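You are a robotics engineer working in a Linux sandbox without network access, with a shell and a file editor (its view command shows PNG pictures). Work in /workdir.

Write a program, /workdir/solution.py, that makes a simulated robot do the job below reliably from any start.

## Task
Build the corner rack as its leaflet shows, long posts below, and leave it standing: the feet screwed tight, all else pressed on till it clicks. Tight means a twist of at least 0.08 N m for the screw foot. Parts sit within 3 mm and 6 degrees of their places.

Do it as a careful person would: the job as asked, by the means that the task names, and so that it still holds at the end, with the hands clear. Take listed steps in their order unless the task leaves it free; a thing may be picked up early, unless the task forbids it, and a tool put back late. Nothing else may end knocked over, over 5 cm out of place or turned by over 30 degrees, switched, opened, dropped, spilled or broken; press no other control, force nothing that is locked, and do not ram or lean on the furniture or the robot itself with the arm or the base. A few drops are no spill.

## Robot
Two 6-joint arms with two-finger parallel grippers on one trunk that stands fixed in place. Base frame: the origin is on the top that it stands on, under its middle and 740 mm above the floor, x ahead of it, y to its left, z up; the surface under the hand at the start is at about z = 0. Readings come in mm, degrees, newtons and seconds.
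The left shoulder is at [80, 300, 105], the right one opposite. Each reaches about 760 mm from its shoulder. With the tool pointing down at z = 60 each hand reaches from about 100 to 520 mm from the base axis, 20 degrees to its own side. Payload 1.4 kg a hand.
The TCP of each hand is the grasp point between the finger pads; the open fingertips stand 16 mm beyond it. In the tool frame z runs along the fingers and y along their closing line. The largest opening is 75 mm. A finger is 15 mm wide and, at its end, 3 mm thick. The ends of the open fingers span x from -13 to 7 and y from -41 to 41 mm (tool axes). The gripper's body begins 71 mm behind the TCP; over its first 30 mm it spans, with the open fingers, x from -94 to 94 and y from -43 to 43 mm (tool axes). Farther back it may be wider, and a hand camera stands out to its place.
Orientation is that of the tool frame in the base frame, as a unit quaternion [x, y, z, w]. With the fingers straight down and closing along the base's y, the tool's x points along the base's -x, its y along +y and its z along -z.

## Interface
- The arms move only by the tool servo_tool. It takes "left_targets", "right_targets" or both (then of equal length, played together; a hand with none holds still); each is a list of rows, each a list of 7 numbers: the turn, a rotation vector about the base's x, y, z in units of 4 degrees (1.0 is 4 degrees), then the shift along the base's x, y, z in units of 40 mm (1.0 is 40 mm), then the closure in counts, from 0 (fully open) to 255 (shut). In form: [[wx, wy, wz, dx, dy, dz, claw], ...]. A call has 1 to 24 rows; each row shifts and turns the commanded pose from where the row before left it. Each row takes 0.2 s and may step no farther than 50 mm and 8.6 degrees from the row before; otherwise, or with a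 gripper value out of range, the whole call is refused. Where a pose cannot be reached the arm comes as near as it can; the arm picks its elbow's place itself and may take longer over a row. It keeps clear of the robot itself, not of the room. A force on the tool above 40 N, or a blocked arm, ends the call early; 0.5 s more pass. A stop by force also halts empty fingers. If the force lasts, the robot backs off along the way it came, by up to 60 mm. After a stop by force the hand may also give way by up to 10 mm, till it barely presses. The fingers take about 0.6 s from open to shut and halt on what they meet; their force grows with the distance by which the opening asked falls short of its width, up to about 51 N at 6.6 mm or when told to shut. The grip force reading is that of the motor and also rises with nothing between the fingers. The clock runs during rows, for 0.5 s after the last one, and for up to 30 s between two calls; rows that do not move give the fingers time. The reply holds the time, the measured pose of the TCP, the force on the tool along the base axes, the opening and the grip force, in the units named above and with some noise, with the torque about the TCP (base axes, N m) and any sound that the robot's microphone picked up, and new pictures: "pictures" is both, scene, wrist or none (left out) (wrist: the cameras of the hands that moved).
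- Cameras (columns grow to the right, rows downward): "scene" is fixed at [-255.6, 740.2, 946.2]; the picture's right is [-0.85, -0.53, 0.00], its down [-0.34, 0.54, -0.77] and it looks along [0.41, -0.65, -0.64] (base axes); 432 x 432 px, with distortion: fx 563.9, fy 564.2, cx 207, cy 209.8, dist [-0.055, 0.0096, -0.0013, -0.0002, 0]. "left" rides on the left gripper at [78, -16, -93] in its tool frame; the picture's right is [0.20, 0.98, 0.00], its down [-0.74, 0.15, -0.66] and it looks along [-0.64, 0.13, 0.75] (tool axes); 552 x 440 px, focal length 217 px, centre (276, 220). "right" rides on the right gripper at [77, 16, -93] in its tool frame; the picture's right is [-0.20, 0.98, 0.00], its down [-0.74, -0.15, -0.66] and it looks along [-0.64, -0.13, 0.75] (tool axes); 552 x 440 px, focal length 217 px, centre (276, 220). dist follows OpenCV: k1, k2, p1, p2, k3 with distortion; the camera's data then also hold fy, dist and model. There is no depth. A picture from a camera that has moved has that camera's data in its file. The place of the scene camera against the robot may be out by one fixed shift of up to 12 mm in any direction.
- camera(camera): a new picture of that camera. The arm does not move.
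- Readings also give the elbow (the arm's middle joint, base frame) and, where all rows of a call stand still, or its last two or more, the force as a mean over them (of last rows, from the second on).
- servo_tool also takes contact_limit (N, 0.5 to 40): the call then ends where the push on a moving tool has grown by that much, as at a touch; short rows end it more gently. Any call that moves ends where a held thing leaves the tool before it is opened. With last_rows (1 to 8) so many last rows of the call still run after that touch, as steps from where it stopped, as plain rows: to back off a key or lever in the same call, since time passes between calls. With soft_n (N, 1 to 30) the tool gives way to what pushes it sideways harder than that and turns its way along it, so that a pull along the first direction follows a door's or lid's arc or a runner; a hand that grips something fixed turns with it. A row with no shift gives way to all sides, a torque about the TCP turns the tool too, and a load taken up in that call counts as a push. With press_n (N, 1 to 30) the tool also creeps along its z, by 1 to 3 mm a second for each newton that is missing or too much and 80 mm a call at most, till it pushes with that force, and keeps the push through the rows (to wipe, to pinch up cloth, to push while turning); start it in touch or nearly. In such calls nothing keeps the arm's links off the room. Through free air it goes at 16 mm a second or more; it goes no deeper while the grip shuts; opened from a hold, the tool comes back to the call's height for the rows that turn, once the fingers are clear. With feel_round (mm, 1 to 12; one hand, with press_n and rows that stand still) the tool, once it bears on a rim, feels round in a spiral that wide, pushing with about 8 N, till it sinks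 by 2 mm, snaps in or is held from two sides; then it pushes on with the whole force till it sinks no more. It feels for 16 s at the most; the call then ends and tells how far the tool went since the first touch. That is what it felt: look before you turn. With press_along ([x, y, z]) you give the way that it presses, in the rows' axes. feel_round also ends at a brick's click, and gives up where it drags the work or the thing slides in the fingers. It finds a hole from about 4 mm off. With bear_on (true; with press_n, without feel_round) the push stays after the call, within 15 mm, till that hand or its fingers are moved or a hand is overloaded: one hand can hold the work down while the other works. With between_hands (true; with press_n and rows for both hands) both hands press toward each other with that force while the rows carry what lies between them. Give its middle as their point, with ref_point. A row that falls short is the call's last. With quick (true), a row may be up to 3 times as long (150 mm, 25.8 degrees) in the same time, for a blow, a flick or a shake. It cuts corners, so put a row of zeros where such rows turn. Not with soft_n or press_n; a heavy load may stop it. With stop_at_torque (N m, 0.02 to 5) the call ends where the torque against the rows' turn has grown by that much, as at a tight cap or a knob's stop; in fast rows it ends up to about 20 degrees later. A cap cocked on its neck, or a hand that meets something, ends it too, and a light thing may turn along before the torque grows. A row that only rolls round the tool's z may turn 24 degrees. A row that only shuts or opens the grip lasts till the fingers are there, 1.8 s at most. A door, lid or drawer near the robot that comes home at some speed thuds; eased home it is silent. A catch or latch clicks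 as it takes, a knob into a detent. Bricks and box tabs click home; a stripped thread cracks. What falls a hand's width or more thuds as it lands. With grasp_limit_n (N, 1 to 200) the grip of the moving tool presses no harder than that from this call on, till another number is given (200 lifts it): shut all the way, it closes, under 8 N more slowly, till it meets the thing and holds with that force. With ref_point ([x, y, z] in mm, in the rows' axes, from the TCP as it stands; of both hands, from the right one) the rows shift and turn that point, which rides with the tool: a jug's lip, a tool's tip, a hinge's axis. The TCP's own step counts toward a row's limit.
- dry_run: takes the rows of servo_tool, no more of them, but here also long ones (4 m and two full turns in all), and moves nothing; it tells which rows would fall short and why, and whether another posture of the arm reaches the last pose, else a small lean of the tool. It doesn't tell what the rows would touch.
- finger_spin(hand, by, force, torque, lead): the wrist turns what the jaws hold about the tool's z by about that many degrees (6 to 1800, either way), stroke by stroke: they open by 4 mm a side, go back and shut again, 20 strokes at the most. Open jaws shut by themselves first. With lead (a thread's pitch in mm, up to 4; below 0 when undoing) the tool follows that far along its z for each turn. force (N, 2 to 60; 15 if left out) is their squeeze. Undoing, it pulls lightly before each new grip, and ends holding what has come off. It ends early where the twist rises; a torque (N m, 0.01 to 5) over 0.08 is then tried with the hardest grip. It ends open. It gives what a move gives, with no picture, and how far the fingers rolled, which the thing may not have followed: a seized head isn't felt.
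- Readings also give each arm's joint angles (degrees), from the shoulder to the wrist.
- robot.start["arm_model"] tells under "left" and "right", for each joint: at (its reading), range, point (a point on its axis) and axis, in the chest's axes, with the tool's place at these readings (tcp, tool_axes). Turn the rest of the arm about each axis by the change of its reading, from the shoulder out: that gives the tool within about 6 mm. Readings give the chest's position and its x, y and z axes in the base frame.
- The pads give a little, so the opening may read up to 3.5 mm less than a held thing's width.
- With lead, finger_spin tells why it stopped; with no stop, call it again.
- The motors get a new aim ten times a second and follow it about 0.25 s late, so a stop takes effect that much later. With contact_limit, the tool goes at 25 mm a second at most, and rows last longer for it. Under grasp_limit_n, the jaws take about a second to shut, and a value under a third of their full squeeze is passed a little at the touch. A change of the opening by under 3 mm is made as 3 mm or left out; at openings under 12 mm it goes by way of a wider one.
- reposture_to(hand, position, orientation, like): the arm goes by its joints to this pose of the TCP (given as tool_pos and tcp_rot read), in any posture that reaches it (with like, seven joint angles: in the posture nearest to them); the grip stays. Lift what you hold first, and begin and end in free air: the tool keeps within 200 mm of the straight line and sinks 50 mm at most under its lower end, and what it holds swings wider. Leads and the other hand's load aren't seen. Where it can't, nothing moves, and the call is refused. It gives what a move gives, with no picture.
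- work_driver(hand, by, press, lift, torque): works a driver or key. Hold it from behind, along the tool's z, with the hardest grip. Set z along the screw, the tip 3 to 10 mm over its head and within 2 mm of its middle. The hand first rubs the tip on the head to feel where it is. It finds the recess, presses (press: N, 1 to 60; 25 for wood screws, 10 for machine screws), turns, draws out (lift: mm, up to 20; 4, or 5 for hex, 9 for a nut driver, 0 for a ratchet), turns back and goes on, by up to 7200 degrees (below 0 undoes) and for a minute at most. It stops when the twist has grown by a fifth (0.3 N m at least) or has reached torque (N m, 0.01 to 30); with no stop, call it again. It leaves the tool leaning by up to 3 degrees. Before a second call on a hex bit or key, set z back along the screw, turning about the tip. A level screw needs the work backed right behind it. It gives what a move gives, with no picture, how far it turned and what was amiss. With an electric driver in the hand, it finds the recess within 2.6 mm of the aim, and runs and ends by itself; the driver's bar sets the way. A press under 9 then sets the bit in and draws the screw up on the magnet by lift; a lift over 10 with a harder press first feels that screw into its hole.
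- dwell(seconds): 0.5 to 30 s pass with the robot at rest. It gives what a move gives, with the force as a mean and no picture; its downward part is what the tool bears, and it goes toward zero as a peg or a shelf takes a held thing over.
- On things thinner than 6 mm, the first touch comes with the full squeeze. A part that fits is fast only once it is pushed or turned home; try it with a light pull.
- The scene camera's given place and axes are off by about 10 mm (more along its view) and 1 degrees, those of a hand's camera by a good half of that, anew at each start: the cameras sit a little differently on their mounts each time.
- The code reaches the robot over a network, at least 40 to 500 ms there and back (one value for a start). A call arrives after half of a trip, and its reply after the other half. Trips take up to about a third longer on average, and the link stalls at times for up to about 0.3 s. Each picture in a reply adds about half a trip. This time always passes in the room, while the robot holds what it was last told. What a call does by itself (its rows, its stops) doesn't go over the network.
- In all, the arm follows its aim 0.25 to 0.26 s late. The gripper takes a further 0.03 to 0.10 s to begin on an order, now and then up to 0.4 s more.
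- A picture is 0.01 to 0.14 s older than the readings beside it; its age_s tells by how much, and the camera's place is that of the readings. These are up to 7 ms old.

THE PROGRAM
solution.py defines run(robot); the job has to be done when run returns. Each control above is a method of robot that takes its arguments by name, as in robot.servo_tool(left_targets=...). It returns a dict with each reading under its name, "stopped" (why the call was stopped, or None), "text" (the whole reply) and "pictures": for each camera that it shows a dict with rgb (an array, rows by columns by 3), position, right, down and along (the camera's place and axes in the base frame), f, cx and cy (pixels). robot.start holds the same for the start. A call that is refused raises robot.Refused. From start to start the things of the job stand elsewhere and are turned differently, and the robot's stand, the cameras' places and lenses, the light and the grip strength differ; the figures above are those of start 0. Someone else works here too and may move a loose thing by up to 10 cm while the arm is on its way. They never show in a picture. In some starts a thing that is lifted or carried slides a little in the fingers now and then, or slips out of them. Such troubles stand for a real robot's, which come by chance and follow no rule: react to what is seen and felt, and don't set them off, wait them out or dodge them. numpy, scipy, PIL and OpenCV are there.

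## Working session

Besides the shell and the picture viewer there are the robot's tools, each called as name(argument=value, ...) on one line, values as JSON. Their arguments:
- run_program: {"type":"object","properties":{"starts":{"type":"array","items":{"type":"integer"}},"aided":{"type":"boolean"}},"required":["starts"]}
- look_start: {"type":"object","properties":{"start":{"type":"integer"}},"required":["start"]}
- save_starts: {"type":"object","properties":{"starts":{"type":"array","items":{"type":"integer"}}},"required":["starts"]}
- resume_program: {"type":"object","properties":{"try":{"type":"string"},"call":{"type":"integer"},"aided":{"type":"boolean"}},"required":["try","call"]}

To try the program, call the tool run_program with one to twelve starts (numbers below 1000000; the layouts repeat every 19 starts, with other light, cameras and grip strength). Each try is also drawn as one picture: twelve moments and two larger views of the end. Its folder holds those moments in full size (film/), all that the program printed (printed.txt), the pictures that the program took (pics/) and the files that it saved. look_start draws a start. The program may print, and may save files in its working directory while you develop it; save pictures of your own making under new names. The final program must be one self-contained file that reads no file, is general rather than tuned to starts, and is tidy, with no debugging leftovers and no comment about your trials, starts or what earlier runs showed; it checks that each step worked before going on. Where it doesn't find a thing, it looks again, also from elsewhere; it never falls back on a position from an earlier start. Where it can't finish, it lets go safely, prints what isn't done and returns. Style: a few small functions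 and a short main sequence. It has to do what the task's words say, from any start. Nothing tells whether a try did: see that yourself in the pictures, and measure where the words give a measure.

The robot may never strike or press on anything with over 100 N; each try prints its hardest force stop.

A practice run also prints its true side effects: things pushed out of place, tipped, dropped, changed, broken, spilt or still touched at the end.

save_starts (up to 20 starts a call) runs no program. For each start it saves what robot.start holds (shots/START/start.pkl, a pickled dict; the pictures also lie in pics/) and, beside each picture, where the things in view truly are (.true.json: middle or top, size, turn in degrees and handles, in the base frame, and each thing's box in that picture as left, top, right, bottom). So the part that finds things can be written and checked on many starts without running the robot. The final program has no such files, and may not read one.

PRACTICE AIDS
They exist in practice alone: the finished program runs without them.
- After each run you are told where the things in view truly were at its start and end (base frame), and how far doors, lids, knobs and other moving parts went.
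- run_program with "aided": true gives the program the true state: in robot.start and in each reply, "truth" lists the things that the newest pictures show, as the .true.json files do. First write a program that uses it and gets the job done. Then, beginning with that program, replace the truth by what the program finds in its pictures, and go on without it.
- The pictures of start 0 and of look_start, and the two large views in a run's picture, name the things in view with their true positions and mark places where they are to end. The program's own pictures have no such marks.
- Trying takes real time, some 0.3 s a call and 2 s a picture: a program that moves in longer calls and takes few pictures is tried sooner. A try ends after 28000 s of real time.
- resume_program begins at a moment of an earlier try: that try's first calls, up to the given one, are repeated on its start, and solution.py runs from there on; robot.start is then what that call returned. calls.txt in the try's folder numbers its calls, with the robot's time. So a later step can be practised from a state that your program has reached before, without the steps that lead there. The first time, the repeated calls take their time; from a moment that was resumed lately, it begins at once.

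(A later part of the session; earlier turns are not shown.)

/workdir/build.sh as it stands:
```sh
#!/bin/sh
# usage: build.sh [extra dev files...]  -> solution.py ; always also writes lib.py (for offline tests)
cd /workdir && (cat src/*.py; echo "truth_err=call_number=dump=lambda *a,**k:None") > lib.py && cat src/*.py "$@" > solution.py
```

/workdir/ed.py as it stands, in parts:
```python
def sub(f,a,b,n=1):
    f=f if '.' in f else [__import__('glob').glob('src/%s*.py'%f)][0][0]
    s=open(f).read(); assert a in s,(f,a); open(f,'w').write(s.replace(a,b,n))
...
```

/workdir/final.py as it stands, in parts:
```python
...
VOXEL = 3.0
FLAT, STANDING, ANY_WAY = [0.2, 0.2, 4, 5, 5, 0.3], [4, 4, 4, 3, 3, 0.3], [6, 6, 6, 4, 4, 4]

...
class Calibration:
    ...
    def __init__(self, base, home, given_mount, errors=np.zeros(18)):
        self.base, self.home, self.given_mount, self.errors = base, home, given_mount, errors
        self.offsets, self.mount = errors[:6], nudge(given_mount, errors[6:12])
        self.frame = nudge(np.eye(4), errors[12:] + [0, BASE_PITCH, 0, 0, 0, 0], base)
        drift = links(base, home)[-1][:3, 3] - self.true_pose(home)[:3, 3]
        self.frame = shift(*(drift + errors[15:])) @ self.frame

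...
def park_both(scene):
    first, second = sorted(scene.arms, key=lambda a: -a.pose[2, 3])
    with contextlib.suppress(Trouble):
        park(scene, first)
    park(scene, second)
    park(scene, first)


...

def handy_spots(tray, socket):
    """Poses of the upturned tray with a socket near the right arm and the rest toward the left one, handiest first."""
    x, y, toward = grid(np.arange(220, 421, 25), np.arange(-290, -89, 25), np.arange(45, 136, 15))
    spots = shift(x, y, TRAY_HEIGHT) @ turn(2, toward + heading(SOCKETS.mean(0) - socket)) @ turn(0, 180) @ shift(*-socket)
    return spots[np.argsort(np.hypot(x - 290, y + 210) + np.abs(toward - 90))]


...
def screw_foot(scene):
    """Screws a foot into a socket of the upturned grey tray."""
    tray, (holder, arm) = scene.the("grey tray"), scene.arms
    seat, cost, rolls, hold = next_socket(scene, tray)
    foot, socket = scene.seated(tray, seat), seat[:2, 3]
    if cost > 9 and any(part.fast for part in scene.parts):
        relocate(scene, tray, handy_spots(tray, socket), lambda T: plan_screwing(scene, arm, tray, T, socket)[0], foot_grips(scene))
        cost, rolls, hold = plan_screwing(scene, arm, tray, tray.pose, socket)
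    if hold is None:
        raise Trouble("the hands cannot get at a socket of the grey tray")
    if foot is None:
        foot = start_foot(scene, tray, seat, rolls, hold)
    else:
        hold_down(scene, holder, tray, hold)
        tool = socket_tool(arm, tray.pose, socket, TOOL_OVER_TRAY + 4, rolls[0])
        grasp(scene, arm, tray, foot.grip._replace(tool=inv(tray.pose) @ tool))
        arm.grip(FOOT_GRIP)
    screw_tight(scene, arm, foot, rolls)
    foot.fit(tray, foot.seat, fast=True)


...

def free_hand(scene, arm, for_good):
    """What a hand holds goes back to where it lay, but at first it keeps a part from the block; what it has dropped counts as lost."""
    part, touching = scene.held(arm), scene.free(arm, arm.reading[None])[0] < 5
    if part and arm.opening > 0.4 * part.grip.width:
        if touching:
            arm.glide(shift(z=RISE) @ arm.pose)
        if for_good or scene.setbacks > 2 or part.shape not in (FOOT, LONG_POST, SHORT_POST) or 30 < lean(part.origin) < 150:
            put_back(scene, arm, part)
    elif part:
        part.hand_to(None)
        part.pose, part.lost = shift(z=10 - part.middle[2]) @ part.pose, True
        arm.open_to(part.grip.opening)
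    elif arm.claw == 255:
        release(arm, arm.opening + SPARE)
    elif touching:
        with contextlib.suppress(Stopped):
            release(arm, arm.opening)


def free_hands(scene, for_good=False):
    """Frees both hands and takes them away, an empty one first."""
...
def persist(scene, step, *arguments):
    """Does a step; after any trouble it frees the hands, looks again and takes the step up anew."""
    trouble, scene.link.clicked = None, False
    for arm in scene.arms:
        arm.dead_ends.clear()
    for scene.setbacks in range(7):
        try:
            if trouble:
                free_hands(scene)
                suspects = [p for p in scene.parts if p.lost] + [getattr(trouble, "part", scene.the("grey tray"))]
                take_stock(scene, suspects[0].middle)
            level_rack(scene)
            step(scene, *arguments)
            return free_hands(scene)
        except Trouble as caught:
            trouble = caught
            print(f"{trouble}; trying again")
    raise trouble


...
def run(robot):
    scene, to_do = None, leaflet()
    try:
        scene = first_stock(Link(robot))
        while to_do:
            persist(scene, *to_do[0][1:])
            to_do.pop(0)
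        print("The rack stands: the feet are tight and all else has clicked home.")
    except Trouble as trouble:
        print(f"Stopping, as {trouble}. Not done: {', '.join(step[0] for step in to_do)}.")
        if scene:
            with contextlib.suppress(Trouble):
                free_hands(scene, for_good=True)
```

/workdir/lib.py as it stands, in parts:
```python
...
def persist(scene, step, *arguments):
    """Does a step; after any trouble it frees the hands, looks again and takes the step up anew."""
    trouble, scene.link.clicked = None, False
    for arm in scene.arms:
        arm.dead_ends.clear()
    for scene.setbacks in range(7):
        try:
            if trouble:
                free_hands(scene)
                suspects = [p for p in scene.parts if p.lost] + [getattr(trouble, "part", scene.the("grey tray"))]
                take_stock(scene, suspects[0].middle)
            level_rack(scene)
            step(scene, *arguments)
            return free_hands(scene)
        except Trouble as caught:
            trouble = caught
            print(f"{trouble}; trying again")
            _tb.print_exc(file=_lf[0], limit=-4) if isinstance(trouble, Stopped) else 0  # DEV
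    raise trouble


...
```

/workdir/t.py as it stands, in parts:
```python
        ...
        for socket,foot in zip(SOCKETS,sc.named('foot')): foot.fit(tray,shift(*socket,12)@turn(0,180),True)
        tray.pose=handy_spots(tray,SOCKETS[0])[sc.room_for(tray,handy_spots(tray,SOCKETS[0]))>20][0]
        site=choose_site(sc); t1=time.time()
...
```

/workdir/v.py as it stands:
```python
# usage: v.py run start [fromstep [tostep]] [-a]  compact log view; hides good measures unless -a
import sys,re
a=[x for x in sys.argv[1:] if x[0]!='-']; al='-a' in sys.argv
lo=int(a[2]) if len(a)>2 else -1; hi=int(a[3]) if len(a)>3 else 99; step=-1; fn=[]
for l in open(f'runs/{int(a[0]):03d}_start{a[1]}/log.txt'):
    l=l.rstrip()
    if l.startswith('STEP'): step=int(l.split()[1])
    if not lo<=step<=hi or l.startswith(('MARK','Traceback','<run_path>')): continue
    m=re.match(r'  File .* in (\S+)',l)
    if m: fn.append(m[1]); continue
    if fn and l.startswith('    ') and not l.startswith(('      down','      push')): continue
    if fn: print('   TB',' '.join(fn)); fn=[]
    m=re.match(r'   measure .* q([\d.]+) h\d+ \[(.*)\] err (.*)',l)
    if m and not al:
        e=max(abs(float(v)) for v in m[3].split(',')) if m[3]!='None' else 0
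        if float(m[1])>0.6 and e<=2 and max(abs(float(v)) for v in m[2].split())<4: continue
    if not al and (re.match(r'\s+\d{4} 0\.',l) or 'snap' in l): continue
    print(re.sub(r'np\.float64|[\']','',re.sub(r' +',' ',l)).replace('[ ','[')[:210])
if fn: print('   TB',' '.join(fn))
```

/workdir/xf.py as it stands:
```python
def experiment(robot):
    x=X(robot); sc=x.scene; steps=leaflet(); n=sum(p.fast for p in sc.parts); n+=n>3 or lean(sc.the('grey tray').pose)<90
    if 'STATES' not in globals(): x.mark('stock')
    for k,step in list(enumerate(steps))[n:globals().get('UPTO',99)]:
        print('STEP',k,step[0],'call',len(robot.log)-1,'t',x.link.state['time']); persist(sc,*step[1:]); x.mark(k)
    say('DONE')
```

```bash
cd /workdir; cat src/b_shapes.py
```

```text
# ---------------------------------------------------------------- shapes

FAR = 25.0


def arc(radius, z, degrees, centre=(0, 0)):
    a = np.radians(degrees)
    return np.c_[centre[0] + radius * np.cos(a), centre[1] + radius * np.sin(a), np.full(len(a), z)]


def barrel(*profile, centre=(0, 0)):
    """Corners of a round piece, from (radius, z) pairs."""
    return np.vstack([arc(r, z, np.arange(0, 360, 12), centre) for r, z in profile])


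def box(xs, ys, zs):
    return np.array(list(itertools.product(xs, ys, zs)), float)


def slab(outline, *heights):
    return np.array([[p[0], p[1], z] for p in outline for z in heights])


def edge(points):
    """A sharp edge as rows of point and direction."""
    return np.c_[points, unit(np.gradient(points, axis=0, edge_order=2))]


def rim(radius, z, centre, count):
    return edge(arc(radius, z, np.arange(-1, count + 1) * 360 / count, centre))[1:-1]


def surface(corners, spacing):
    """Points spread evenly over a convex piece."""
    points = []
    for triangle in corners[ConvexHull(corners).simplices]:
        a, b, c = np.roll(triangle, 1 - norm(triangle - np.roll(triangle, 1, 0)).argmin(), 0)
        u, v = grid(*[np.linspace(0, 1, int(norm(side) * 1.5 / spacing) + 2) for side in (b - a, c - a)])
        points.append((a + u[:, None] * (b - a)) * (1 - v[:, None]) + v[:, None] * c)
    points = np.vstack(points)
    points = points[np.argsort(-norm(points - corners.mean(0)))]
    return points[np.unique(np.floor(points / spacing).astype(int) @ [1, 1000, 1000000], return_index=True)[1]]


class Shape:
    """A union of convex pieces. It is seen by its sharp edges, or by its outline in a colour (`tint`)."""

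    def __init__(self, pieces, spacing=4.0, edges=None, tint=None):
        self.pieces, self.edges, self.tint = pieces, edges, tint
        self.planes = [np.unique(ConvexHull(p).equations.round(5), axis=0) for p in pieces]
        spacings = np.broadcast_to(spacing, len(pieces))
        skins, corners = [surface(*pair) for pair in zip(pieces, spacings)], np.vstack(pieces)
        self.skin, self.pads = np.vstack(skins), np.repeat(np.maximum(spacings - 4, 0) / 2, list(map(len, skins)))
        self.middle, self.half = (corners.min(0) + corners.max(0)) / 2, np.ptp(corners, axis=0) / 2
        self.reach = norm(corners - self.middle).max()

    def distance(self, points, far=FAR):
        """A lower bound of the points' distance from the shape, below zero inside; rough beyond `far`."""
        distance = np.maximum.reduce([np.abs(points[..., k] - self.middle[k]) - self.half[k] for k in range(3)])
        near = distance < far
        if near.any():
            closest = np.minimum.reduce([(p[:, :3] @ points[near].T + p[:, 3:]).max(0) for p in self.planes])
            distance[near] = np.maximum(closest, distance[near])
        return distance

    def hides(self, eye, points, slack=1.5):
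        """Which points lie behind the shape as seen from the eye, all in the shape's frame."""
        rays, hidden = points - eye, np.zeros(len(points), bool)
        length = norm(rays)
        near = norm(np.cross(rays, self.middle - eye)) < self.reach * length
        for planes in self.planes if near.any() else []:
            slope = rays[near] @ planes[:, :3].T + 1e-9
            hit = -(planes[:, :3] @ eye + planes[:, 3]) / slope
            enter, leave = np.where(slope < 0, hit, 0).max(1), np.where(slope > 0, hit, 9).min(1)
            hidden[near] |= (enter < leave) & (enter < 1 - slack / length[near])
        return hidden


# A tray's frame: origin under its corner socket, x along its middle line, z up when it stands upright.
SIDE = 128.5
SOCKETS = np.array([[0, 0], [1, 1], [1, -1]]) * SIDE / np.sqrt(2)
RAIL_SOCKETS = np.array([[113.6, 57.9], [113.6, -57.9]])
TRAY_HEIGHT, WALL_TOP, FLOOR_TOP = 30.0, 27.6, 2.7
DRAINS = np.vstack([arc(r, 0, np.linspace(-33, 33, n))
                    for r, n in ((35.1, 3), (55.2, 5), (75.3, 7), (95.4, 9), (113.4, 9))])


def side_wall(sign, offset, z, lengths):
    return place(turn(2, 45 * sign), [[s, sign * offset, z] for s in lengths])


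def tray_shape(rail_sockets=False):
    walls = [np.vstack([side_wall(s, d, 0, (0, SIDE)) for d in (9.0, 6.5)]) for s in (1, -1)]
    walls += [np.vstack([arc(SIDE + d, 0, [a, a + 15]) for d in (9.5, 7.0)]) for a in range(-45, 45, 15)]
    pieces = [slab(w, 0, WALL_TOP) for w in walls] + [slab(np.vstack(walls), 0, FLOOR_TOP)]
    pieces += [barrel((10.4, 0), (10.4, TRAY_HEIGHT), centre=c) for c in SOCKETS]
    edges = [rim(r, z, c, 8) for c in DRAINS for r, z in ((2.7, 0.6), (3.2, FLOOR_TOP))]
    edges += [rim(8.7, z, c, 32) for c in SOCKETS for z in (0, TRAY_HEIGHT)]
    for out, z in ((9.0, 0.3), (9.0, WALL_TOP), (6.4, WALL_TOP)):
        edges += [edge(side_wall(s, out, z, np.linspace(14, SIDE - 14, 20))) for s in (1, -1)]
        edges += [edge(arc(SIDE + out, z, np.linspace(-38, 38, 36)))]
    if rail_sockets:
        pieces += [barrel((6.0, 0), (6.0, TRAY_HEIGHT), centre=c) for c in RAIL_SOCKETS]
        edges += [rim(4.9, TRAY_HEIGHT, c, 16) for c in RAIL_SOCKETS]
    return Shape(pieces, 7, np.vstack(edges))


TRAY, TOP_TRAY = tray_shape(), tray_shape(rail_sockets=True)

BRASS, BLACK = np.array([0.0, 1.0, -1.0]), np.full(3, -1 / 3)


def post_shape(length):
    return Shape([barrel((6.2, 0), (7, 1), (7, length - 1), (6.2, length))], tint=BRASS)


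def rail_shape(radius=3.2, height=44.2, mitre=6.0):
    """The guard rail; its origin lies between the ends of its legs."""
    x, y = RAIL_SOCKETS[0]
    bend, spread = np.hypot(x, y), np.degrees(np.arctan2(y, x))
    bar = arc(bend, height, np.linspace(-1, 1, 7) * (spread - np.degrees(mitre / bend)), (-x, 0))
    line = np.vstack([[[0, -y, 0], [0, -y, height - mitre]], bar, [[0, y, height - mitre], [0, y, 0]]])
    pieces = []
    for a, b in zip(line, line[1:]):
        along = Rotation.align_vectors([b - a], [UP])[0].as_matrix()
        pieces.append(place(pose(along, a), barrel((radius, 0), (radius, norm(b - a)))[::2]))
    return Shape(pieces, tint=BRASS)


# Feet and finials have their origin at the peg's end and posts at one end, with z along the axis.
FOOT = Shape([barrel((7, 0), (7, 12)), barrel((13.6, 12), (13.6, 28))], tint=BLACK)
FINIAL = Shape([barrel((6.2, 0), (7, 1), (7, 12)), barrel((10.5, 12), (10.5, 21), (9.3, 25.5), (6, 28.8), (2, 30))], tint=BRASS)
LONG_POST, SHORT_POST, RAIL = post_shape(108), post_shape(76), rail_shape()

# The wooden block holds the parts in rows of three holes.
BLOCK_TOP, BLOCK_COLUMNS, BLOCK_ROWS = 21.0, (56, 0, -56), {"foot": -105, "finial": -49, "short post": 7, "long post": 63}


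def block_shape():
    edges = [edge(np.linspace([-135, y, z], [135, y, z], 50)) for y in (-84, 84) for z in (0.5, BLOCK_TOP)]
    edges += [edge(np.linspace([x, -76, z], [x, 76, z], 30)) for x in (-142, 142) for z in (0.5, BLOCK_TOP)]
    edges += [rim(7.7, BLOCK_TOP, (BLOCK_ROWS["finial"], y), 24) for y in BLOCK_COLUMNS]
    return Shape([box((-142, 142), (-84, 84), (0, BLOCK_TOP))], 50, np.vstack(edges))


BLOCK = block_shape()

# A finger's frame is the tool's, moved out to its pad; it is given for the finger on the +y side.
FINGER_LAYERS = [box((-8, 6), (0, 3), [17]), box((-26, 6), (0, 7), [0]), box((-46, 7), (0, 14), [-20]),
                 box((-68, 8), (0, 30), [-37]), box((-100, 10), (0, 30), [-50, -65])]
FINGERS = {sign: Shape([np.vstack(pair) * [1, sign, 1] for pair in zip(FINGER_LAYERS, FINGER_LAYERS[1:])], [4, 7, 10, 15])
           for sign in (1, -1)}


def fingers_at(tool, opening):
    return [(FINGERS[s], tool @ shift(y=s * opening / 2)) for s in (1, -1)]


SHADE = Shape([box((-20, 14), (-16, 16), (-40, 6))], 16)  # between the fingers a part is too dark to show its outline
PALM = Shape([box((-95, 14), (-46, 46), (-85, -62))], 16)
FINGERTIP, OPEN = np.array([4.8, 39.7, 17.2]), 75.0
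CAMERAS = {name: Shape([box((68, 102), (y - 16, y + 16), (-124, -90)), box((-16, 75), (y - 14, y + 14), (-130, -100))], 16)
           for name, y in (("left", -16), ("right", 16))}
GRIP_MOTOR = Shape([barrel((30, -180), (30, -85), centre=(-44, 0))[::2]], 20)
SIDE_MOTOR = Shape([box((-84, 32), (-32, 32), (-34, 32))], 24)
LINKS = [Shape([barrel((50, -25), (50, UPPER_ARM + 20))[::2]], 28),
         Shape([np.vstack([box((-90, 40), (-40, 40), (-48, 30)), barrel((36, FOREARM + 20))[::2]]), box((-12, 12), (-96, 96), (-12, 12))], 28),
         Shape([barrel((34, -25), (34, 50))[::2]], 28)]


class Part:
    """A thing on the table, in the rack or in a hand; its pose is kept relative to what carries it."""

    def __init__(self, name, shape, T):
        self.name, self.shape, self.carrier, self.offset = name, shape, None, T
        self.lost = self.fast = False
        self.origin, self.seat, self.grip, self.turned = T, None, None, 0

    @property
    def fitted(self):
        return self.seat is not None

    @property
    def pose(self):
        return self.offset if self.carrier is None else self.carrier.pose @ self.offset

    @pose.setter
    def pose(self, T):
        self.offset = T if self.carrier is None else inv(self.carrier.pose) @ T

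    @property
    def middle(self):
        return spot(self.pose, self.shape.middle)

    @property
    def root(self):
        """The part itself, or the lowest tray that it is fast with."""
        return self.carrier.root if self.fast else self

    def shift_to(self, T):
        """Puts the part at a pose, together with all that it is fast with."""
        self.root.pose = T @ inv(self.pose) @ self.root.pose

    def rides_on(self, carrier):
        return self is carrier or self.carrier is carrier or isinstance(self.carrier, Part) and self.carrier.rides_on(carrier)

    def fit(self, tray, seat, fast=False):
        self.carrier, self.offset, self.seat, self.fast = tray, seat, seat, fast

    def hand_to(self, carrier):
        T, self.carrier = self.pose, carrier
        self.pose = T
```

```bash
cd /workdir; cat > e3.py <<'E'
from ed import *
sub('d','FLAT, STANDING, ANY_WAY = [0.2, 0.2, 4, 5, 5, 0.3], [4, 4, 4, 3, 3, 0.3], [6, 6, 6, 4, 4, 4]','FLAT, ANY_WAY = [0.2, 0.2, 4, 5, 5, 0.3], [6, 6, 6, 4, 4, 4]  # how far a pose may be out: its turns, then its shifts')
sub('i','def handy_spots(tray, socket)','def handy_spots(socket)')
sub('i','handy_spots(tray, socket), lambda','handy_spots(socket), lambda')
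sub('t.py','handy_spots(tray,','handy_spots(',9)
sub('e','''        self.base, self.home, self.given_mount, self.errors = base, home, given_mount, errors
''','''        self.base, self.home, self.given_mount = base, home, given_mount
        self.errors = errors  # DEV
''')
sub('l','''def free_hand(''','''SETBACKS = Trouble, ValueError, IndexError, cv2.error  # a fit or a plan with nothing to go on counts as trouble too


def free_hand(''')
sub('l','except Trouble as caught:','except SETBACKS as caught:')
sub('l','except Trouble as trouble:','except SETBACKS as trouble:')
sub('l','''            with contextlib.suppress(Trouble):
                free_hands(scene, for_good=True)''','''            with contextlib.suppress(*SETBACKS):
                free_hands(scene, for_good=True)''')
sub('l','if isinstance(trouble, Stopped) else 0','if isinstance(trouble, Stopped) or not isinstance(trouble, Trouble) else 0')
E
python3 e3.py; ./final.sh; ./build.sh dev.py xf.py; sed -n 1,125p src/c_vision.py
```

```text
undefined []
2268 lines, longest 147 ['        """Degrees left to the nearest joint limit, by the readings and in truth."""', '            print(f"{trouble}; trying again")', '        print("The rack stands: the feet are tight and all else has clicked home.")', '        print(f"Stopping, as {trouble}. Not done: {\', \'.join(step[0] for step in to_do)}.")']


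# ---------------------------------------------------------------- pictures

FOCAL, CENTRE, SIZE = 217.0, np.array([275.5, 219.5]), np.array([552, 440])


def pixels(points):
    """Pixels of points given in the camera's frame."""
    return FOCAL * points[..., :2] / np.maximum(points[..., 2:], 1.0) + CENTRE


def sample(image, at):
    """An image's values at pixel positions."""
    if image.ndim == 3:
        return np.stack([sample(image[..., c], at) for c in range(image.shape[2])], -1)
    return map_coordinates(image, [at[..., 1], at[..., 0]], order=1, mode="nearest")


class View:
    """What a hand's camera sees at given joint readings."""

    def __init__(self, arm, reading):
        self.arm, self.reading, self.opening = arm, reading, arm.opening
        self.locate()

    def locate(self):
        self.tool = self.arm.model.true_pose(self.reading)
        self.camera = self.tool @ self.arm.model.mount

    def project(self, points):
        return pixels(place(inv(self.camera), points))

    def on_level(self, at, z):
        """Where the rays through these pixels meet the level z."""
        rays = np.c_[(at - CENTRE) / FOCAL, np.ones(len(at))] @ self.camera[:3, :3].T
        return self.camera[:3, 3] + rays * ((z - self.camera[2, 3]) / np.minimum(rays[:, 2], -1e-3))[:, None]

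    def sees(self, points, blockers=(), slack=1.5):
        """Which points are in the picture and hidden neither by the hand nor by a (shape, pose) blocker."""
        local = place(inv(self.camera), points)
        seen = (local[:, 2] > 20) & (np.abs(pixels(local) - CENTRE) < SIZE / 2 - 4).all(1)
        hand = fingers_at(self.tool, self.opening) + [(PALM, self.tool)]
        for shape, T in hand + list(blockers):
            seen[seen] = ~shape.hides(spot(inv(T), self.camera[:3, 3]), place(inv(T), points[seen]), slack)
        return seen


class Shot(View):
    """A picture from a hand's camera."""

    def __init__(self, arm, rgb):
        super().__init__(arm, arm.reading)
        self.k = call_number()  # DEV
        self.rgb, self.tones = rgb, np.log(cv2.GaussianBlur(rgb.astype("f4"), (0, 0), 0.5) + 12)


def sharp_edges(shot, shape, T, blockers):
    """The visible edge points of a shape (in its frame) and their normals in the picture."""
    edges = shape.edges[shot.sees(place(T, shape.edges[:, :3]), [(shape, T), *blockers])]
    along = unit(shot.project(place(T, edges[:, :3] + 0.1 * edges[:, 3:])) - shot.project(place(T, edges[:, :3])))
    return edges[:, :3], along[:, ::-1] * [-1, 1]


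def outline(shot, shape, T, blockers):
    """The visible points of a shape's outline (in its frame) and their outward normals in the picture."""
    points, normals, view = [], [], inv(shot.camera) @ T
    for piece in shape.pieces:
        at = np.clip(pixels(place(view, piece)), -600, 1200)
        loop = cv2.convexHull(at.astype("f4"), returnPoints=False).ravel()
        loop = np.r_[loop, loop[0]]
        sides = np.diff(at[loop], axis=0)
        run = np.r_[0, np.cumsum(norm(sides))]
        stops = np.arange(1, run[-1], 2.0)
        points.append(np.stack([np.interp(stops, run, axis) for axis in piece[loop].T], 1))
        normals.append(unit(sides[np.searchsorted(run, stops) - 1])[:, ::-1] * [1, -1])
    points, normals = np.vstack(points), np.vstack(normals)
    beyond = place(inv(view), 3 * (place(view, points) + np.c_[normals, np.zeros(len(points))]))
    seen = ~shape.hides(inv(view)[:3, 3], beyond) & shot.sees(place(T, points), blockers)
    return points[seen], normals[seen]


def strongest_step(shot, at, normals, span, tint):
    """For each pixel, the place along its normal where the tone changes most (or a tint ends), if there is one."""
    offsets = np.arange(-span - 0.5, span + 0.51, 0.25)
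    tones = sample(shot.tones, at[:, None] + offsets[:, None] * normals[:, None])
    change, offsets = tones[:, :-4] - tones[:, 4:], offsets[2:-2]
    change = norm(change) if tint is None else change @ tint
    best, height = change.argmax(1), change.max(1)
    peak = np.clip(change - 0.7 * height[:, None], 0, None) * (np.abs(offsets - offsets[best, None]) < 1.3)
    found = (best > 0) & (best < len(offsets) - 1) & (height > 0.05)
    blur = 0.0 if tint is None else 0.35  # a dark or strongly coloured thing looks this much smaller
    return at + ((peak * offsets).sum(1) / (peak.sum(1) + 1e-9) + blur)[:, None] * normals, found


def edge_equations(shot, members, blockers, span, slip):
    """Rows of an edge point's miss, its normal and its derivatives by a nudge and a swelling; and the number of points tried."""
    rows, tried, centre = [], 0, spot(members[0][1], members[0][0].middle)
    for k, (shape, T) in enumerate(members):
        points, normals = (sharp_edges if shape.tint is None else outline)(shot, shape, T, [*blockers, *members[:k], *members[k + 1:]])
        points, tried = place(T, points), tried + len(points)
        at = shot.project(points)
        target, found = strongest_step(shot, at + slip, normals, span, shape.tint)
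        slopes = np.stack([((shot.project(points + 0.01 * e) - at) * normals).sum(1) / 0.01 for e in np.eye(3)], 1)
        turns, swells = np.radians(np.cross(points - centre, slopes)), np.full(len(at), shape.tint is not None)
        rows.append(np.c_[((target - at) * normals).sum(1), normals, turns, slopes, swells][found])
    return np.vstack(rows), tried


class Fit:
    """A shape's pose, refined on its edges. `doubt`: degrees and mm by which the guess may be out, along `axes`.

    Each of several pictures may slip a little against the others, as the arm's place is not known exactly,
    and an outline may look a little too wide or too narrow. `attached` are shapes that move with it, with their offsets.
    """

    def __init__(self, shape, guess, shots, doubt, blockers=(), spans=(4, 3, 2, 2, 1.5, 1.5), axes=np.eye(4), attached=()):
        axes, count = np.kron(np.eye(2), axes[:3, :3]), len(shots)
        prior = block_diag(axes / np.square(doubt) @ axes.T, 8, np.eye(2 * count) * (4 if count > 1 else 1e9))
        self.pose, step = guess, np.zeros(7 + 2 * count)
        for span in spans:
            members = [(shape, self.pose), *[(other, self.pose @ offset) for other, offset in attached]]
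            rows, tried = zip(*[edge_equations(shot, members, blockers, span, slip) for shot, slip in zip(shots, step[7:].reshape(-1, 2))])
            slopes = np.c_[np.vstack(rows)[:, 3:], block_diag(*[r[:, 1:3] for r in rows])]
            misses, drift = np.vstack(rows)[:, 0], np.r_[gap(self.pose, guess, shape.middle), np.zeros(1 + 2 * count)]
```

run_program(starts=[114,115,116,117,119,120,122,123], aided=true)

```text
start 114: the program ran to its end; ended at 2100 s after 988 calls; force stops 0; side effects: none; picture: runs/053_start114/film.png
truly, at the start (base frame, mm): grey corner tray middle [407.0, -135.0, 15.0], turned 70.0 degrees; screw foot middle [270.0, -304.0, 23.0], turned -90.0 degrees; screw foot middle [270.0, -360.0, 23.0], turned -90.0 degrees; screw foot middle [270.0, -416.0, 23.0], turned -90.0 degrees; long post middle [438.0, -304.0, 59.0], turned -90.0 degrees; long post middle [438.0, -360.0, 59.0], turned -90.0 degrees; long post middle [438.0, -416.0, 59.0], turned -90.0 degrees; pink corner tray middle [267.0, 128.0, 15.0], turned -95.0 degrees; short post middle [382.0, -304.0, 43.0], turned -90.0 degrees; short post middle [382.0, -360.0, 43.0], turned -90.0 degrees; short post middle [382.0, -416.0, 43.0], turned -90.0 degrees; white corner tray middle [461.0, 124.0, 15.0], turned -92.0 degrees; post finial middle [545.0, -390.0, 11.0], turned 137.0 degrees; post finial middle [199.0, -200.0, 11.0], turned -10.0 degrees; post finial middle [218.0, -394.0, 11.0], turned -96.0 degrees; guard rail middle [451.0, -480.0, 4.0], turned 177.0 degrees
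truly, at the end (base frame, mm): grey corner tray middle [300.0, -124.0, 31.0], turned 164.0 degrees; screw foot middle [395.0, -122.0, 14.0], turned -67.0 degrees; screw foot middle [283.0, -185.0, 14.0], turned -80.0 degrees; screw foot middle [220.0, -73.0, 14.0], turned 151.0 degrees; long post middle [283.0, -185.0, 86.0], turned -106.0 degrees; long post middle [220.0, -73.0, 86.0], turned 15.0 degrees; long post middle [395.0, -122.0, 86.0], turned -76.0 degrees; pink corner tray middle [300.0, -124.0, 141.0], turned 164.0 degrees; short post middle [283.0, -185.0, 181.0], turned -61.0 degrees; short post middle [220.0, -73.0, 180.0], turned -31.0 degrees; short post middle [395.0, -122.0, 180.0], turned -76.0 degrees; white corner tray middle [300.0, -124.0, 220.0], turned 164.0 degrees; post finial middle [395.0, -122.0, 239.0], turned 69.0 degrees; post finial middle [283.0, -185.0, 239.0], turned 153.0 degrees; post finial middle [221.0, -73.0, 239.0], turned 176.0 degrees; guard rail middle [315.0, -70.0, 246.0], turned 164.0 degrees
stock 62; 0 149; 1 281; 2 367; 3 436; 4 467; 5 499; 6 527; 7 572; 8 601; 9 631; 10 661; 11 711; 12 736; 13 828; 14 890; 15 988; DONE
calls 989 real 2022 MB 463

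start 115: the program ran to its end; ended at 2261 s after 979 calls; force stops 0; side effects: none; picture: runs/053_start115/film.png
truly, at the start (base frame, mm): grey corner tray middle [314.0, -177.0, 15.0], turned 96.0 degrees; screw foot middle [209.0, -363.0, 23.0], turned -97.0 degrees; screw foot middle [202.0, -419.0, 23.0], turned -97.0 degrees; screw foot middle [195.0, -474.0, 23.0], turned -97.0 degrees; long post middle [376.0, -383.0, 59.0], turned -97.0 degrees; long post middle [369.0, -439.0, 59.0], turned -97.0 degrees; long post middle [362.0, -495.0, 59.0], turned -97.0 degrees; pink corner tray middle [175.0, 57.0, 15.0], turned -92.0 degrees; short post middle [320.0, -377.0, 43.0], turned -97.0 degrees; short post middle [313.0, -432.0, 43.0], turned -97.0 degrees; short post middle [307.0, -488.0, 43.0], turned -97.0 degrees; white corner tray middle [404.0, 62.0, 15.0], turned 96.0 degrees; post finial middle [451.0, -352.0, 11.0], turned 156.0 degrees; post finial middle [148.0, -428.0, 11.0], turned 129.0 degrees; post finial middle [544.0, -459.0, 11.0], turned -67.0 degrees; guard rail middle [451.0, -183.0, 4.0], turned 65.0 degrees
truly, at the end (base frame, mm): grey corner tray middle [304.0, -116.0, 31.0], turned 134.0 degrees; screw foot middle [387.0, -161.0, 14.0], turned -76.0 degrees; screw foot middle [259.0, -160.0, 14.0], turned -61.0 degrees; screw foot middle [260.0, -32.0, 14.0], turned 22.0 degrees; long post middle [259.0, -160.0, 86.0], turned -46.0 degrees; long post middle [260.0, -32.0, 86.0], turned 0.0 degrees; long post middle [387.0, -161.0, 86.0], turned 58.0 degrees; pink corner tray middle [304.0, -116.0, 141.0], turned 134.0 degrees; short post middle [259.0, -160.0, 181.0], turned -61.0 degrees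; short post middle [260.0, -32.0, 180.0], turned -31.0 degrees; short post middle [387.0, -161.0, 180.0], turned 60.0 degrees; white corner tray middle [304.0, -116.0, 220.0], turned 134.0 degrees; post finial middle [260.0, -32.0, 239.0], turned 113.0 degrees; post finial middle [259.0, -160.0, 239.0], turned -173.0 degrees; post finial middle [387.0, -161.0, 239.0], turned -96.0 degrees; guard rail middle [344.0, -76.0, 246.0], turned 134.0 degrees
stock 62; 0 149; 1 242; 2 353; 3 395; 4 428; 5 460; 6 494; 7 550; 8 578; 9 610; 10 639; 11 691; 12 818; 13 883; 14 942; 15 979; DONE
calls 980 real 2001 MB 453

start 116: the program ran to its end; ended at 3340 s after 1554 calls; force stops 0; side effects: none; picture: runs/053_start116/film.png
truly, at the start (base frame, mm): grey corner tray middle [365.0, -65.0, 15.0], turned 86.0 degrees; screw foot middle [270.0, -254.0, 23.0], turned -90.0 degrees; screw foot middle [270.0, -310.0, 23.0], turned -90.0 degrees; screw foot middle [270.0, -366.0, 23.0], turned -90.0 degrees; long post middle [438.0, -254.0, 59.0], turned -90.0 degrees; long post middle [438.0, -310.0, 59.0], turned -90.0 degrees; long post middle [438.0, -366.0, 59.0], turned -90.0 degrees; pink corner tray middle [209.0, 153.0, 15.0], turned 168.0 degrees; short post middle [382.0, -254.0, 43.0], turned -90.0 degrees; short post middle [382.0, -310.0, 43.0], turned -90.0 degrees; short post middle [382.0, -366.0, 43.0], turned -90.0 degrees; white corner tray middle [447.0, 186.0, 15.0], turned -101.0 degrees; post finial middle [215.0, -210.0, 11.0], turned 80.0 degrees; post finial middle [244.0, -46.0, 11.0], turned 124.0 degrees; post finial middle [322.0, -437.0, 11.0], turned -102.0 degrees; guard rail middle [515.0, -363.0, 15.0], turned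 -144.0 degrees
truly, at the end (base frame, mm): grey corner tray middle [421.0, -74.0, 31.0], turned 150.0 degrees; screw foot middle [513.0, -96.0, 14.0], turned -78.0 degrees; screw foot middle [389.0, -129.0, 14.0], turned -113.0 degrees; screw foot middle [356.0, -5.0, 14.0], turned 67.0 degrees; long post middle [389.0, -129.0, 86.0], turned -45.0 degrees; long post middle [356.0, -5.0, 86.0], turned -45.0 degrees; long post middle [513.0, -96.0, 86.0], turned -61.0 degrees; pink corner tray middle [421.0, -74.0, 141.0], turned 150.0 degrees; short post middle [389.0, -129.0, 181.0], turned -31.0 degrees; short post middle [356.0, -5.0, 180.0], turned -30.0 degrees; short post middle [513.0, -96.0, 180.0], turned 29.0 degrees; white corner tray middle [421.0, -74.0, 220.0], turned 150.0 degrees; post finial middle [356.0, -5.0, 239.0], turned 111.0 degrees; post finial middle [389.0, -129.0, 239.0], turned -117.0 degrees; post finial middle [513.0, -96.0, 239.0], turned -134.0 degrees; guard rail middle [449.0, -25.0, 246.0], turned 150.0 degrees
stock 62; 0 150; 1 289; 2 420; 3 464; 4 498; 5 532; 6 566; 7 616; 8 650; 9 686; 10 716; 11 770; 12 798; 13 863; 14 1518; 15 1554; DONE
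calls 1555 real 2558 MB 453

start 117: the program ran to its end; ended at 2308 s after 1044 calls; force stops 0; side effects: none; picture: runs/053_start117/film.png
truly, at the start (base frame, mm): grey corner tray middle [298.0, -189.0, 15.0], turned 91.0 degrees; screw foot middle [270.0, -354.0, 23.0], turned -90.0 degrees; screw foot middle [270.0, -410.0, 23.0], turned -90.0 degrees; screw foot middle [270.0, -466.0, 23.0], turned -90.0 degrees; long post middle [438.0, -354.0, 59.0], turned -90.0 degrees; long post middle [438.0, -410.0, 59.0], turned -90.0 degrees; long post middle [438.0, -466.0, 59.0], turned -90.0 degrees; pink corner tray middle [173.0, 56.0, 15.0], turned 74.0 degrees; short post middle [382.0, -354.0, 43.0], turned -90.0 degrees; short post middle [382.0, -410.0, 43.0], turned -90.0 degrees; short post middle [382.0, -466.0, 43.0], turned -90.0 degrees; white corner tray middle [406.0, 85.0, 15.0], turned -99.0 degrees; post finial middle [495.0, -222.0, 11.0], turned 76.0 degrees; post finial middle [197.0, -414.0, 11.0], turned 58.0 degrees; post finial middle [302.0, -522.0, 11.0], turned -54.0 degrees; guard rail middle [489.0, -410.0, 30.0], turned -90.0 degrees
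truly, at the end (base frame, mm): grey corner tray middle [321.0, -140.0, 31.0], turned -62.0 degrees; screw foot middle [254.0, -73.0, 14.0], turned 173.0 degrees; screw foot middle [339.0, -233.0, 14.0], turned -149.0 degrees; long post middle [376.0, -110.0, 86.0], turned -32.0 degrees; long post middle [339.0, -233.0, 86.0], turned -122.0 degrees; long post middle [254.0, -73.0, 86.0], turned 16.0 degrees; pink corner tray middle [321.0, -140.0, 141.0], turned -62.0 degrees; short post middle [376.0, -110.0, 181.0], turned -29.0 degrees; short post middle [339.0, -233.0, 180.0], turned -77.0 degrees; short post middle [254.0, -73.0, 180.0], turned -33.0 degrees; white corner tray middle [321.0, -140.0, 220.0], turned -62.0 degrees; post finial middle [339.0, -233.0, 239.0], turned -130.0 degrees; post finial middle [376.0, -110.0, 239.0], turned 66.0 degrees; post finial middle [254.0, -73.0, 239.0], turned 164.0 degrees; guard rail middle [271.0, -167.0, 246.0], turned -62.0 degrees; drawer knob middle [380.0, 270.0, 20.0], turned -90.0 degrees
stock 62; 0 155; 1 241; 2 356; 3 405; 4 436; 5 484; 6 514; 7 573; 8 610; 9 639; 10 671; 11 735; 12 792; 13 826; 14 1007; 15 1044; DONE
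calls 1045 real 1885 MB 453

start 119: the program ran to its end; ended at 2605 s after 1207 calls; force stops 2, the hardest at 40 N; side effects: none; picture: runs/053_start119/film.png
truly, at the start (base frame, mm): grey corner tray middle [389.0, -182.0, 15.0], turned 107.0 degrees; screw foot middle [270.0, -354.0, 23.0], turned -90.0 degrees; screw foot middle [270.0, -410.0, 23.0], turned -90.0 degrees; screw foot middle [270.0, -466.0, 23.0], turned -90.0 degrees; long post middle [438.0, -354.0, 59.0], turned -90.0 degrees; long post middle [438.0, -410.0, 59.0], turned -90.0 degrees; long post middle [438.0, -466.0, 59.0], turned -90.0 degrees; pink corner tray middle [220.0, 80.0, 15.0], turned -117.0 degrees; short post middle [382.0, -354.0, 43.0], turned -90.0 degrees; short post middle [382.0, -410.0, 43.0], turned -90.0 degrees; short post middle [382.0, -466.0, 43.0], turned -90.0 degrees; white corner tray middle [462.0, 100.0, 15.0], turned -87.0 degrees; post finial middle [245.0, -151.0, 11.0], turned 58.0 degrees; post finial middle [209.0, -403.0, 11.0], turned -89.0 degrees; post finial middle [241.0, -509.0, 11.0], turned -5.0 degrees; guard rail middle [489.0, -410.0, 30.0], turned -90.0 degrees
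truly, at the end (base frame, mm): grey corner tray middle [317.0, -242.0, 58.0], turned -28.0 degrees; screw foot middle [348.0, -279.0, 14.0], turned -28.0 degrees; screw foot middle [236.0, -217.0, 14.0], turned 152.0 degrees; screw foot middle [349.0, -278.0, 142.0], turned -28.0 degrees; long post middle [383.0, -216.0, 13.0], turned -29.0 degrees; long post middle [384.0, -215.0, 141.0], turned -28.0 degrees; long post middle [271.0, -154.0, 13.0], turned -29.0 degrees; pink corner tray middle [371.0, -146.0, 57.0], turned -28.0 degrees; short post middle [429.0, -134.0, 12.0], turned -29.0 degrees; short post middle [430.0, -133.0, 139.0], turned -29.0 degrees; short post middle [317.0, -72.0, 12.0], turned -29.0 degrees; white corner tray middle [409.0, -78.0, 56.0], turned -28.0 degrees; post finial middle [457.0, -83.0, 11.0], turned -27.0 degrees; post finial middle [458.0, -82.0, 139.0], turned -28.0 degrees; post finial middle [345.0, -21.0, 11.0], turned 150.0 degrees; guard rail middle [339.0, -204.0, 10.0], turned -57.0 degrees
stock 62; 0 162; 1 276; 2 448; 3 528; 4 560; 5 594; 6 625; 7 673; 8 706; 9 735; 10 766; 11 823; 12 858; 13 888; 14 990; EXC Missing('the guard rail is not where it was') ['persist', 'persist', 'press_on', 'put_in', 'take_for', 'lay_ready', 'relocate', 'set_down', 'measure']
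calls 1208 real 2333 MB 454

start 120: the program ran to its end; ended at 2649 s after 1147 calls; force stops 0; side effects: rk rail is still touched; picture: runs/053_start120/film.png
truly, at the start (base frame, mm): grey corner tray middle [326.0, -82.0, 15.0], turned 94.0 degrees; screw foot middle [270.0, -254.0, 23.0], turned -90.0 degrees; screw foot middle [270.0, -310.0, 23.0], turned -90.0 degrees; screw foot middle [270.0, -366.0, 23.0], turned -90.0 degrees; long post middle [438.0, -254.0, 59.0], turned -90.0 degrees; long post middle [438.0, -310.0, 59.0], turned -90.0 degrees; long post middle [438.0, -366.0, 59.0], turned -90.0 degrees; pink corner tray middle [240.0, 169.0, 15.0], turned 28.0 degrees; short post middle [382.0, -254.0, 43.0], turned -90.0 degrees; short post middle [382.0, -310.0, 43.0], turned -90.0 degrees; short post middle [382.0, -366.0, 43.0], turned -90.0 degrees; white corner tray middle [469.0, 160.0, 15.0], turned -90.0 degrees; post finial middle [512.0, -94.0, 11.0], turned -174.0 degrees; post finial middle [173.0, -232.0, 11.0], turned -23.0 degrees; post finial middle [387.0, -420.0, 11.0], turned 179.0 degrees; guard rail middle [511.0, -377.0, 4.0], turned 41.0 degrees
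truly, at the end (base frame, mm): grey corner tray middle [274.0, -64.0, 31.0], turned 175.0 degrees; screw foot middle [366.0, -45.0, 14.0], turned -40.0 degrees; screw foot middle [186.0, -29.0, 14.0], turned 12.0 degrees; long post middle [186.0, -29.0, 86.0], turned 25.0 degrees; long post middle [366.0, -45.0, 86.0], turned -50.0 degrees; pink corner tray middle [274.0, -64.0, 141.0], turned 175.0 degrees; short post middle [186.0, -29.0, 180.0], turned 10.0 degrees; white corner tray middle [274.0, -64.0, 220.0], turned 175.0 degrees; post finial middle [366.0, -45.0, 239.0], turned -58.0 degrees; post finial middle [268.0, -127.0, 239.0], turned -135.0 degrees; post finial middle [186.0, -29.0, 239.0], turned 112.0 degrees; guard rail middle [405.0, -144.0, 36.0], turned 18.0 degrees; corner rack leaflet middle [644.0, -95.0, 133.0], turned -90.0 degrees; post block middle [375.0, -310.0, 11.0], turned -90.0 degrees
stock 62; 0 149; 1 242; 2 357; 3 404; 4 434; 5 498; 6 527; 7 579; 8 613; 9 643; 10 680; 11 746; 12 813; 13 959; 14 1040; EXC Trouble('the guard rail cannot be put in its place as it is held') ['persist', 'persist', 'free_hands', 'free_hand', 'put_back', 'set_down', 'carry']
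calls 1148 real 2490 MB 431

start 122: the program ran to its end; ended at 2799 s after 1117 calls; force stops 0; side effects: none; picture: runs/053_start122/film.png
truly, at the start (base frame, mm): grey corner tray middle [401.0, -74.0, 15.0], turned 81.0 degrees; screw foot middle [237.0, -255.0, 23.0], turned -85.0 degrees; screw foot middle [241.0, -311.0, 23.0], turned -85.0 degrees; screw foot middle [246.0, -367.0, 23.0], turned -85.0 degrees; long post middle [404.0, -241.0, 59.0], turned -85.0 degrees; long post middle [409.0, -297.0, 59.0], turned -85.0 degrees; long post middle [413.0, -353.0, 59.0], turned -85.0 degrees; pink corner tray middle [261.0, 174.0, 15.0], turned -110.0 degrees; short post middle [348.0, -246.0, 43.0], turned -85.0 degrees; short post middle [353.0, -302.0, 43.0], turned -85.0 degrees; short post middle [358.0, -357.0, 43.0], turned -85.0 degrees; white corner tray middle [469.0, 160.0, 15.0], turned -90.0 degrees; post finial middle [555.0, -378.0, 11.0], turned 162.0 degrees; post finial middle [233.0, -83.0, 11.0], turned -84.0 degrees; post finial middle [402.0, -399.0, 11.0], turned 37.0 degrees; guard rail middle [460.0, -293.0, 30.0], turned -85.0 degrees
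truly, at the end (base frame, mm): grey corner tray middle [323.0, -74.0, 15.0], turned -123.0 degrees; screw foot middle [192.0, -44.0, 14.0], turned -8.0 degrees; screw foot middle [395.0, -13.0, 32.0], turned 106.0 degrees; screw foot middle [270.0, -40.0, 32.0], turned -166.0 degrees; long post middle [404.0, -241.0, 59.0], turned -85.0 degrees; long post middle [409.0, -297.0, 59.0], turned -85.0 degrees; long post middle [413.0, -353.0, 59.0], turned -85.0 degrees; pink corner tray middle [261.0, 174.0, 15.0], turned -110.0 degrees; short post middle [348.0, -246.0, 43.0], turned -85.0 degrees; short post middle [353.0, -302.0, 43.0], turned -85.0 degrees; short post middle [358.0, -357.0, 43.0], turned -85.0 degrees; white corner tray middle [469.0, 160.0, 15.0], turned -90.0 degrees; post finial middle [555.0, -378.0, 11.0], turned 162.0 degrees; post finial middle [233.0, -83.0, 11.0], turned -84.0 degrees; post finial middle [402.0, -399.0, 11.0], turned 37.0 degrees; guard rail middle [460.0, -293.0, 30.0], turned -85.0 degrees
stock 62; 0 222; 1 362; EXC Missing('the foot is not where it was') ['persist', 'persist', 'screw_foot', 'start_foot', 'take_foot', 'lay_ready', 'relocate', 'fetch', 'grasp', 'measure']
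calls 1118 real 2882 MB 720

start 123: the program ran to its end; ended at 2491 s after 1064 calls; force stops 0; side effects: none; picture: runs/053_start123/film.png
truly, at the start (base frame, mm): grey corner tray middle [304.0, -87.0, 15.0], turned 92.0 degrees; screw foot middle [270.0, -254.0, 23.0], turned -90.0 degrees; screw foot middle [270.0, -310.0, 23.0], turned -90.0 degrees; screw foot middle [270.0, -366.0, 23.0], turned -90.0 degrees; long post middle [438.0, -254.0, 59.0], turned -90.0 degrees; long post middle [438.0, -310.0, 59.0], turned -90.0 degrees; long post middle [438.0, -366.0, 59.0], turned -90.0 degrees; pink corner tray middle [233.0, 147.0, 15.0], turned -98.0 degrees; short post middle [382.0, -254.0, 43.0], turned -90.0 degrees; short post middle [382.0, -310.0, 43.0], turned -90.0 degrees; short post middle [382.0, -366.0, 43.0], turned -90.0 degrees; white corner tray middle [461.0, 165.0, 15.0], turned -89.0 degrees; post finial middle [174.0, -94.0, 11.0], turned -153.0 degrees; post finial middle [230.0, -432.0, 11.0], turned -86.0 degrees; post finial middle [466.0, -207.0, 11.0], turned -89.0 degrees; guard rail middle [489.0, -310.0, 30.0], turned -90.0 degrees
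truly, at the end (base frame, mm): grey corner tray middle [378.0, -73.0, 31.0], turned -104.0 degrees; screw foot middle [374.0, 22.0, 14.0], turned 35.0 degrees; screw foot middle [440.0, -88.0, 14.0], turned 74.0 degrees; screw foot middle [330.0, -154.0, 14.0], turned 89.0 degrees; long post middle [440.0, -88.0, 86.0], turned -59.0 degrees; long post middle [330.0, -154.0, 86.0], turned -104.0 degrees; long post middle [374.0, 22.0, 86.0], turned -43.0 degrees; pink corner tray middle [378.0, -73.0, 141.0], turned -104.0 degrees; short post middle [373.0, 22.0, 180.0], turned -29.0 degrees; short post middle [330.0, -154.0, 180.0], turned -59.0 degrees; short post middle [440.0, -88.0, 181.0], turned -59.0 degrees; white corner tray middle [378.0, -73.0, 220.0], turned -104.0 degrees; post finial middle [330.0, -154.0, 239.0], turned -113.0 degrees; post finial middle [373.0, 22.0, 239.0], turned 128.0 degrees; post finial middle [440.0, -88.0, 239.0], turned -70.0 degrees; guard rail middle [324.0, -60.0, 246.0], turned -104.0 degrees
stock 62; 0 144; 1 234; 2 351; 3 424; 4 454; 5 490; 6 526; 7 601; 8 641; 9 673; 10 701; 11 756; 12 793; 13 823; 14 1036; 15 1064; DONE
calls 1065 real 2202 MB 477
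```

```bash
cd /workdir; python3 v.py 53 119 15 | head -70
```

```text
STEP 15 guard rail call 990 t 2051.2
== guard rail right [483.7 -410.4 28.7] 2.6 tilt 47
 measure guard rail q0.78 h201 [-3. -0.8 -5.7 1.6 -0.8 0. ] err -2,-1,1
 gripped guard rail at 5.5 of 6.4 [-0.3 0.2 -0.1 -1.2 -0.8 -0.5]
 together guard rail [(0, r, 0.77, 196, -0,1,1), (1, r, 0.74, 483, 1,-0,1)]
 [0. 0.2 -0.2 -0.1 0.1 0.2 -0.1 -0.1 0. 0.9 1.8 2. 0. 0. 0. 0. 0. 0. ] 0.7
 down 5.0 [-0.3 -1.4 -0.3 0.6 -3.1 12.2] [0.4, -2.0, -0.7]
 nudge [-0.1 1.9 1.1 -5.5 2.6 0.3] [-0.7, 0.9, 7.0]
 push 18 False [-0.1 0.2 -0.1 -1.5 -0.6 1. ] [-0.4, -0.5, 2.1] 13.4
 push 23 False [0.3 0.4 -0. -2.4 0.7 -0.4] [-0.6, 1.5, 1.9] 16.8
 push 31 False [0.3 0.6 0. -1.8 0.6 -0.8] [2.4, 4.8, 5.6] 22.3
 together guard rail [(0, r, 0.79, 205, 1,-2,-0), (1, r, 0.74, 515, 1,-2,2)]
 [0.8 4.2 -1.8 -0.3 0.2 0.7 8.8 -0.9 -4.9 -3.4 -3. 12.8 0. 0. 0. 0. 0. 0. ] 32.2
 down 8.0 [1.8 -1.5 -0.3 5.6 7. 14.8] [1.8, 2.3, 2.8]
 nudge [2.9 -0.6 0.3 5.5 14.8 9.6] [1.1, 2.2, 8.0]
 together guard rail [(0, r, 0.78, 202, 2,-1,-0), (1, r, 0.18, 117, 6,-3,-8)]
the white tray is not where it was; trying again
 measure guard rail q0.21 h51 [25. -6.9 37.9 13.7 7. -6.9] err 30,-1,-2
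 # 1045 {stopped: stopped in row 9 (right hand): the arm was blocked (hand on something }
stopped in row 9 (right hand): the arm was blocked (hand on something outside); the commanded pose is now the measured one; trying again
   TB touch_down settle glide follow
 measure guard rail q0.16 h45 [20.6 -5.7 30.7 9.3 -0.2 -5.9] err 11,-5,-12
 # 1056 {stopped: stopped in row 8 (right hand): the arm was blocked (hand on something }
stopped in row 8 (right hand): the arm was blocked (hand on something outside); the commanded pose is now the measured one; trying again
   TB touch_down settle glide follow
 measure guard rail q0.22 h54 [24.2 -6.1 33.3 11.9 6.7 -6.5] err 9,2,-13
 down 14.0 [-1.3 -8.1 -0.3 25. -4.8 56.1] [-7.7, -2.9, 15.6]
 measure guard rail q0.21 h48 [0.6 1.7 8.8 9.6 -0.1 0.2] err 1,1,-57
the guard rail is not where it was; trying again
 stock guard rail q0.08 h53 [-2.7 0.3 0.7 3.1 -8.7 0.3]
 seek: lost [] 9
 relocate guard rail right [567.9 -373.3 3.6] [329.9 -272.5 3.8] [48. 48. 48.1 50.7 47.5]
 measure guard rail q0.54 h95 [6.1 1.1 7.6 5.5 -2.5 -0.7] err 7,-4,-0
 # 1109 {stopped: stopped in row 5 (right hand): the force on the tool passed its limit }
stopped in row 5 (right hand): the force on the tool passed its limit at 40 N (the readings are from after the stop); the commanded pose is now the measured one; trying again
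   TB grasp settle glide follow
 seek: lost [] 9
 relocate guard rail right [573.5 -375.8 5.5] [310.4 -254. 3.8] [47.7 47.7 47.4 47.5 48.3]
 measure guard rail q0.49 h122 [2.1 1.4 1.5 -3.8 -2.5 -0.1] err 2,-5,3
 gripped guard rail at 0.0 of 6.4 [-0.3 -0.7 0.3 2.5 -0.7 1.3]
the guard rail is not where it was; trying again
 seek: lost [] 9
 relocate guard rail right [565.8 -370. 5.5] [338.8 -204.7 3.8] [46.4 46.3 47. 47.3 47.4]
 measure guard rail q0.53 h94 [-2.3 0.9 3.8 -2. 0.5 0.1] err -2,-0,3
 gripped guard rail at 7.0 of 6.4 [0. -0.1 -0.8 1.3 -1.4 0.4]
 measure guard rail q0.33 h95 [0.1 3. -2. -3.6 -7.2 -8.1] err 4,-1,-2
 measure guard rail q0.07 h15 [18.4 -10.4 11. 3.4 7. 0.1] err 31,9,-46
 down 5.0 [1. -1.2 -0.2 4.8 4.3 11.9] [-1.2, -0.1, 3.3]
 measure guard rail q0.06 h14 [-0.1 -0. 2.6 2.5 3. 0. ] err 2,2,-4
the guard rail is not where it was; trying again
   TB run experiment persist persist press_on put_in take_for lay_ready relocate set_down measure
```

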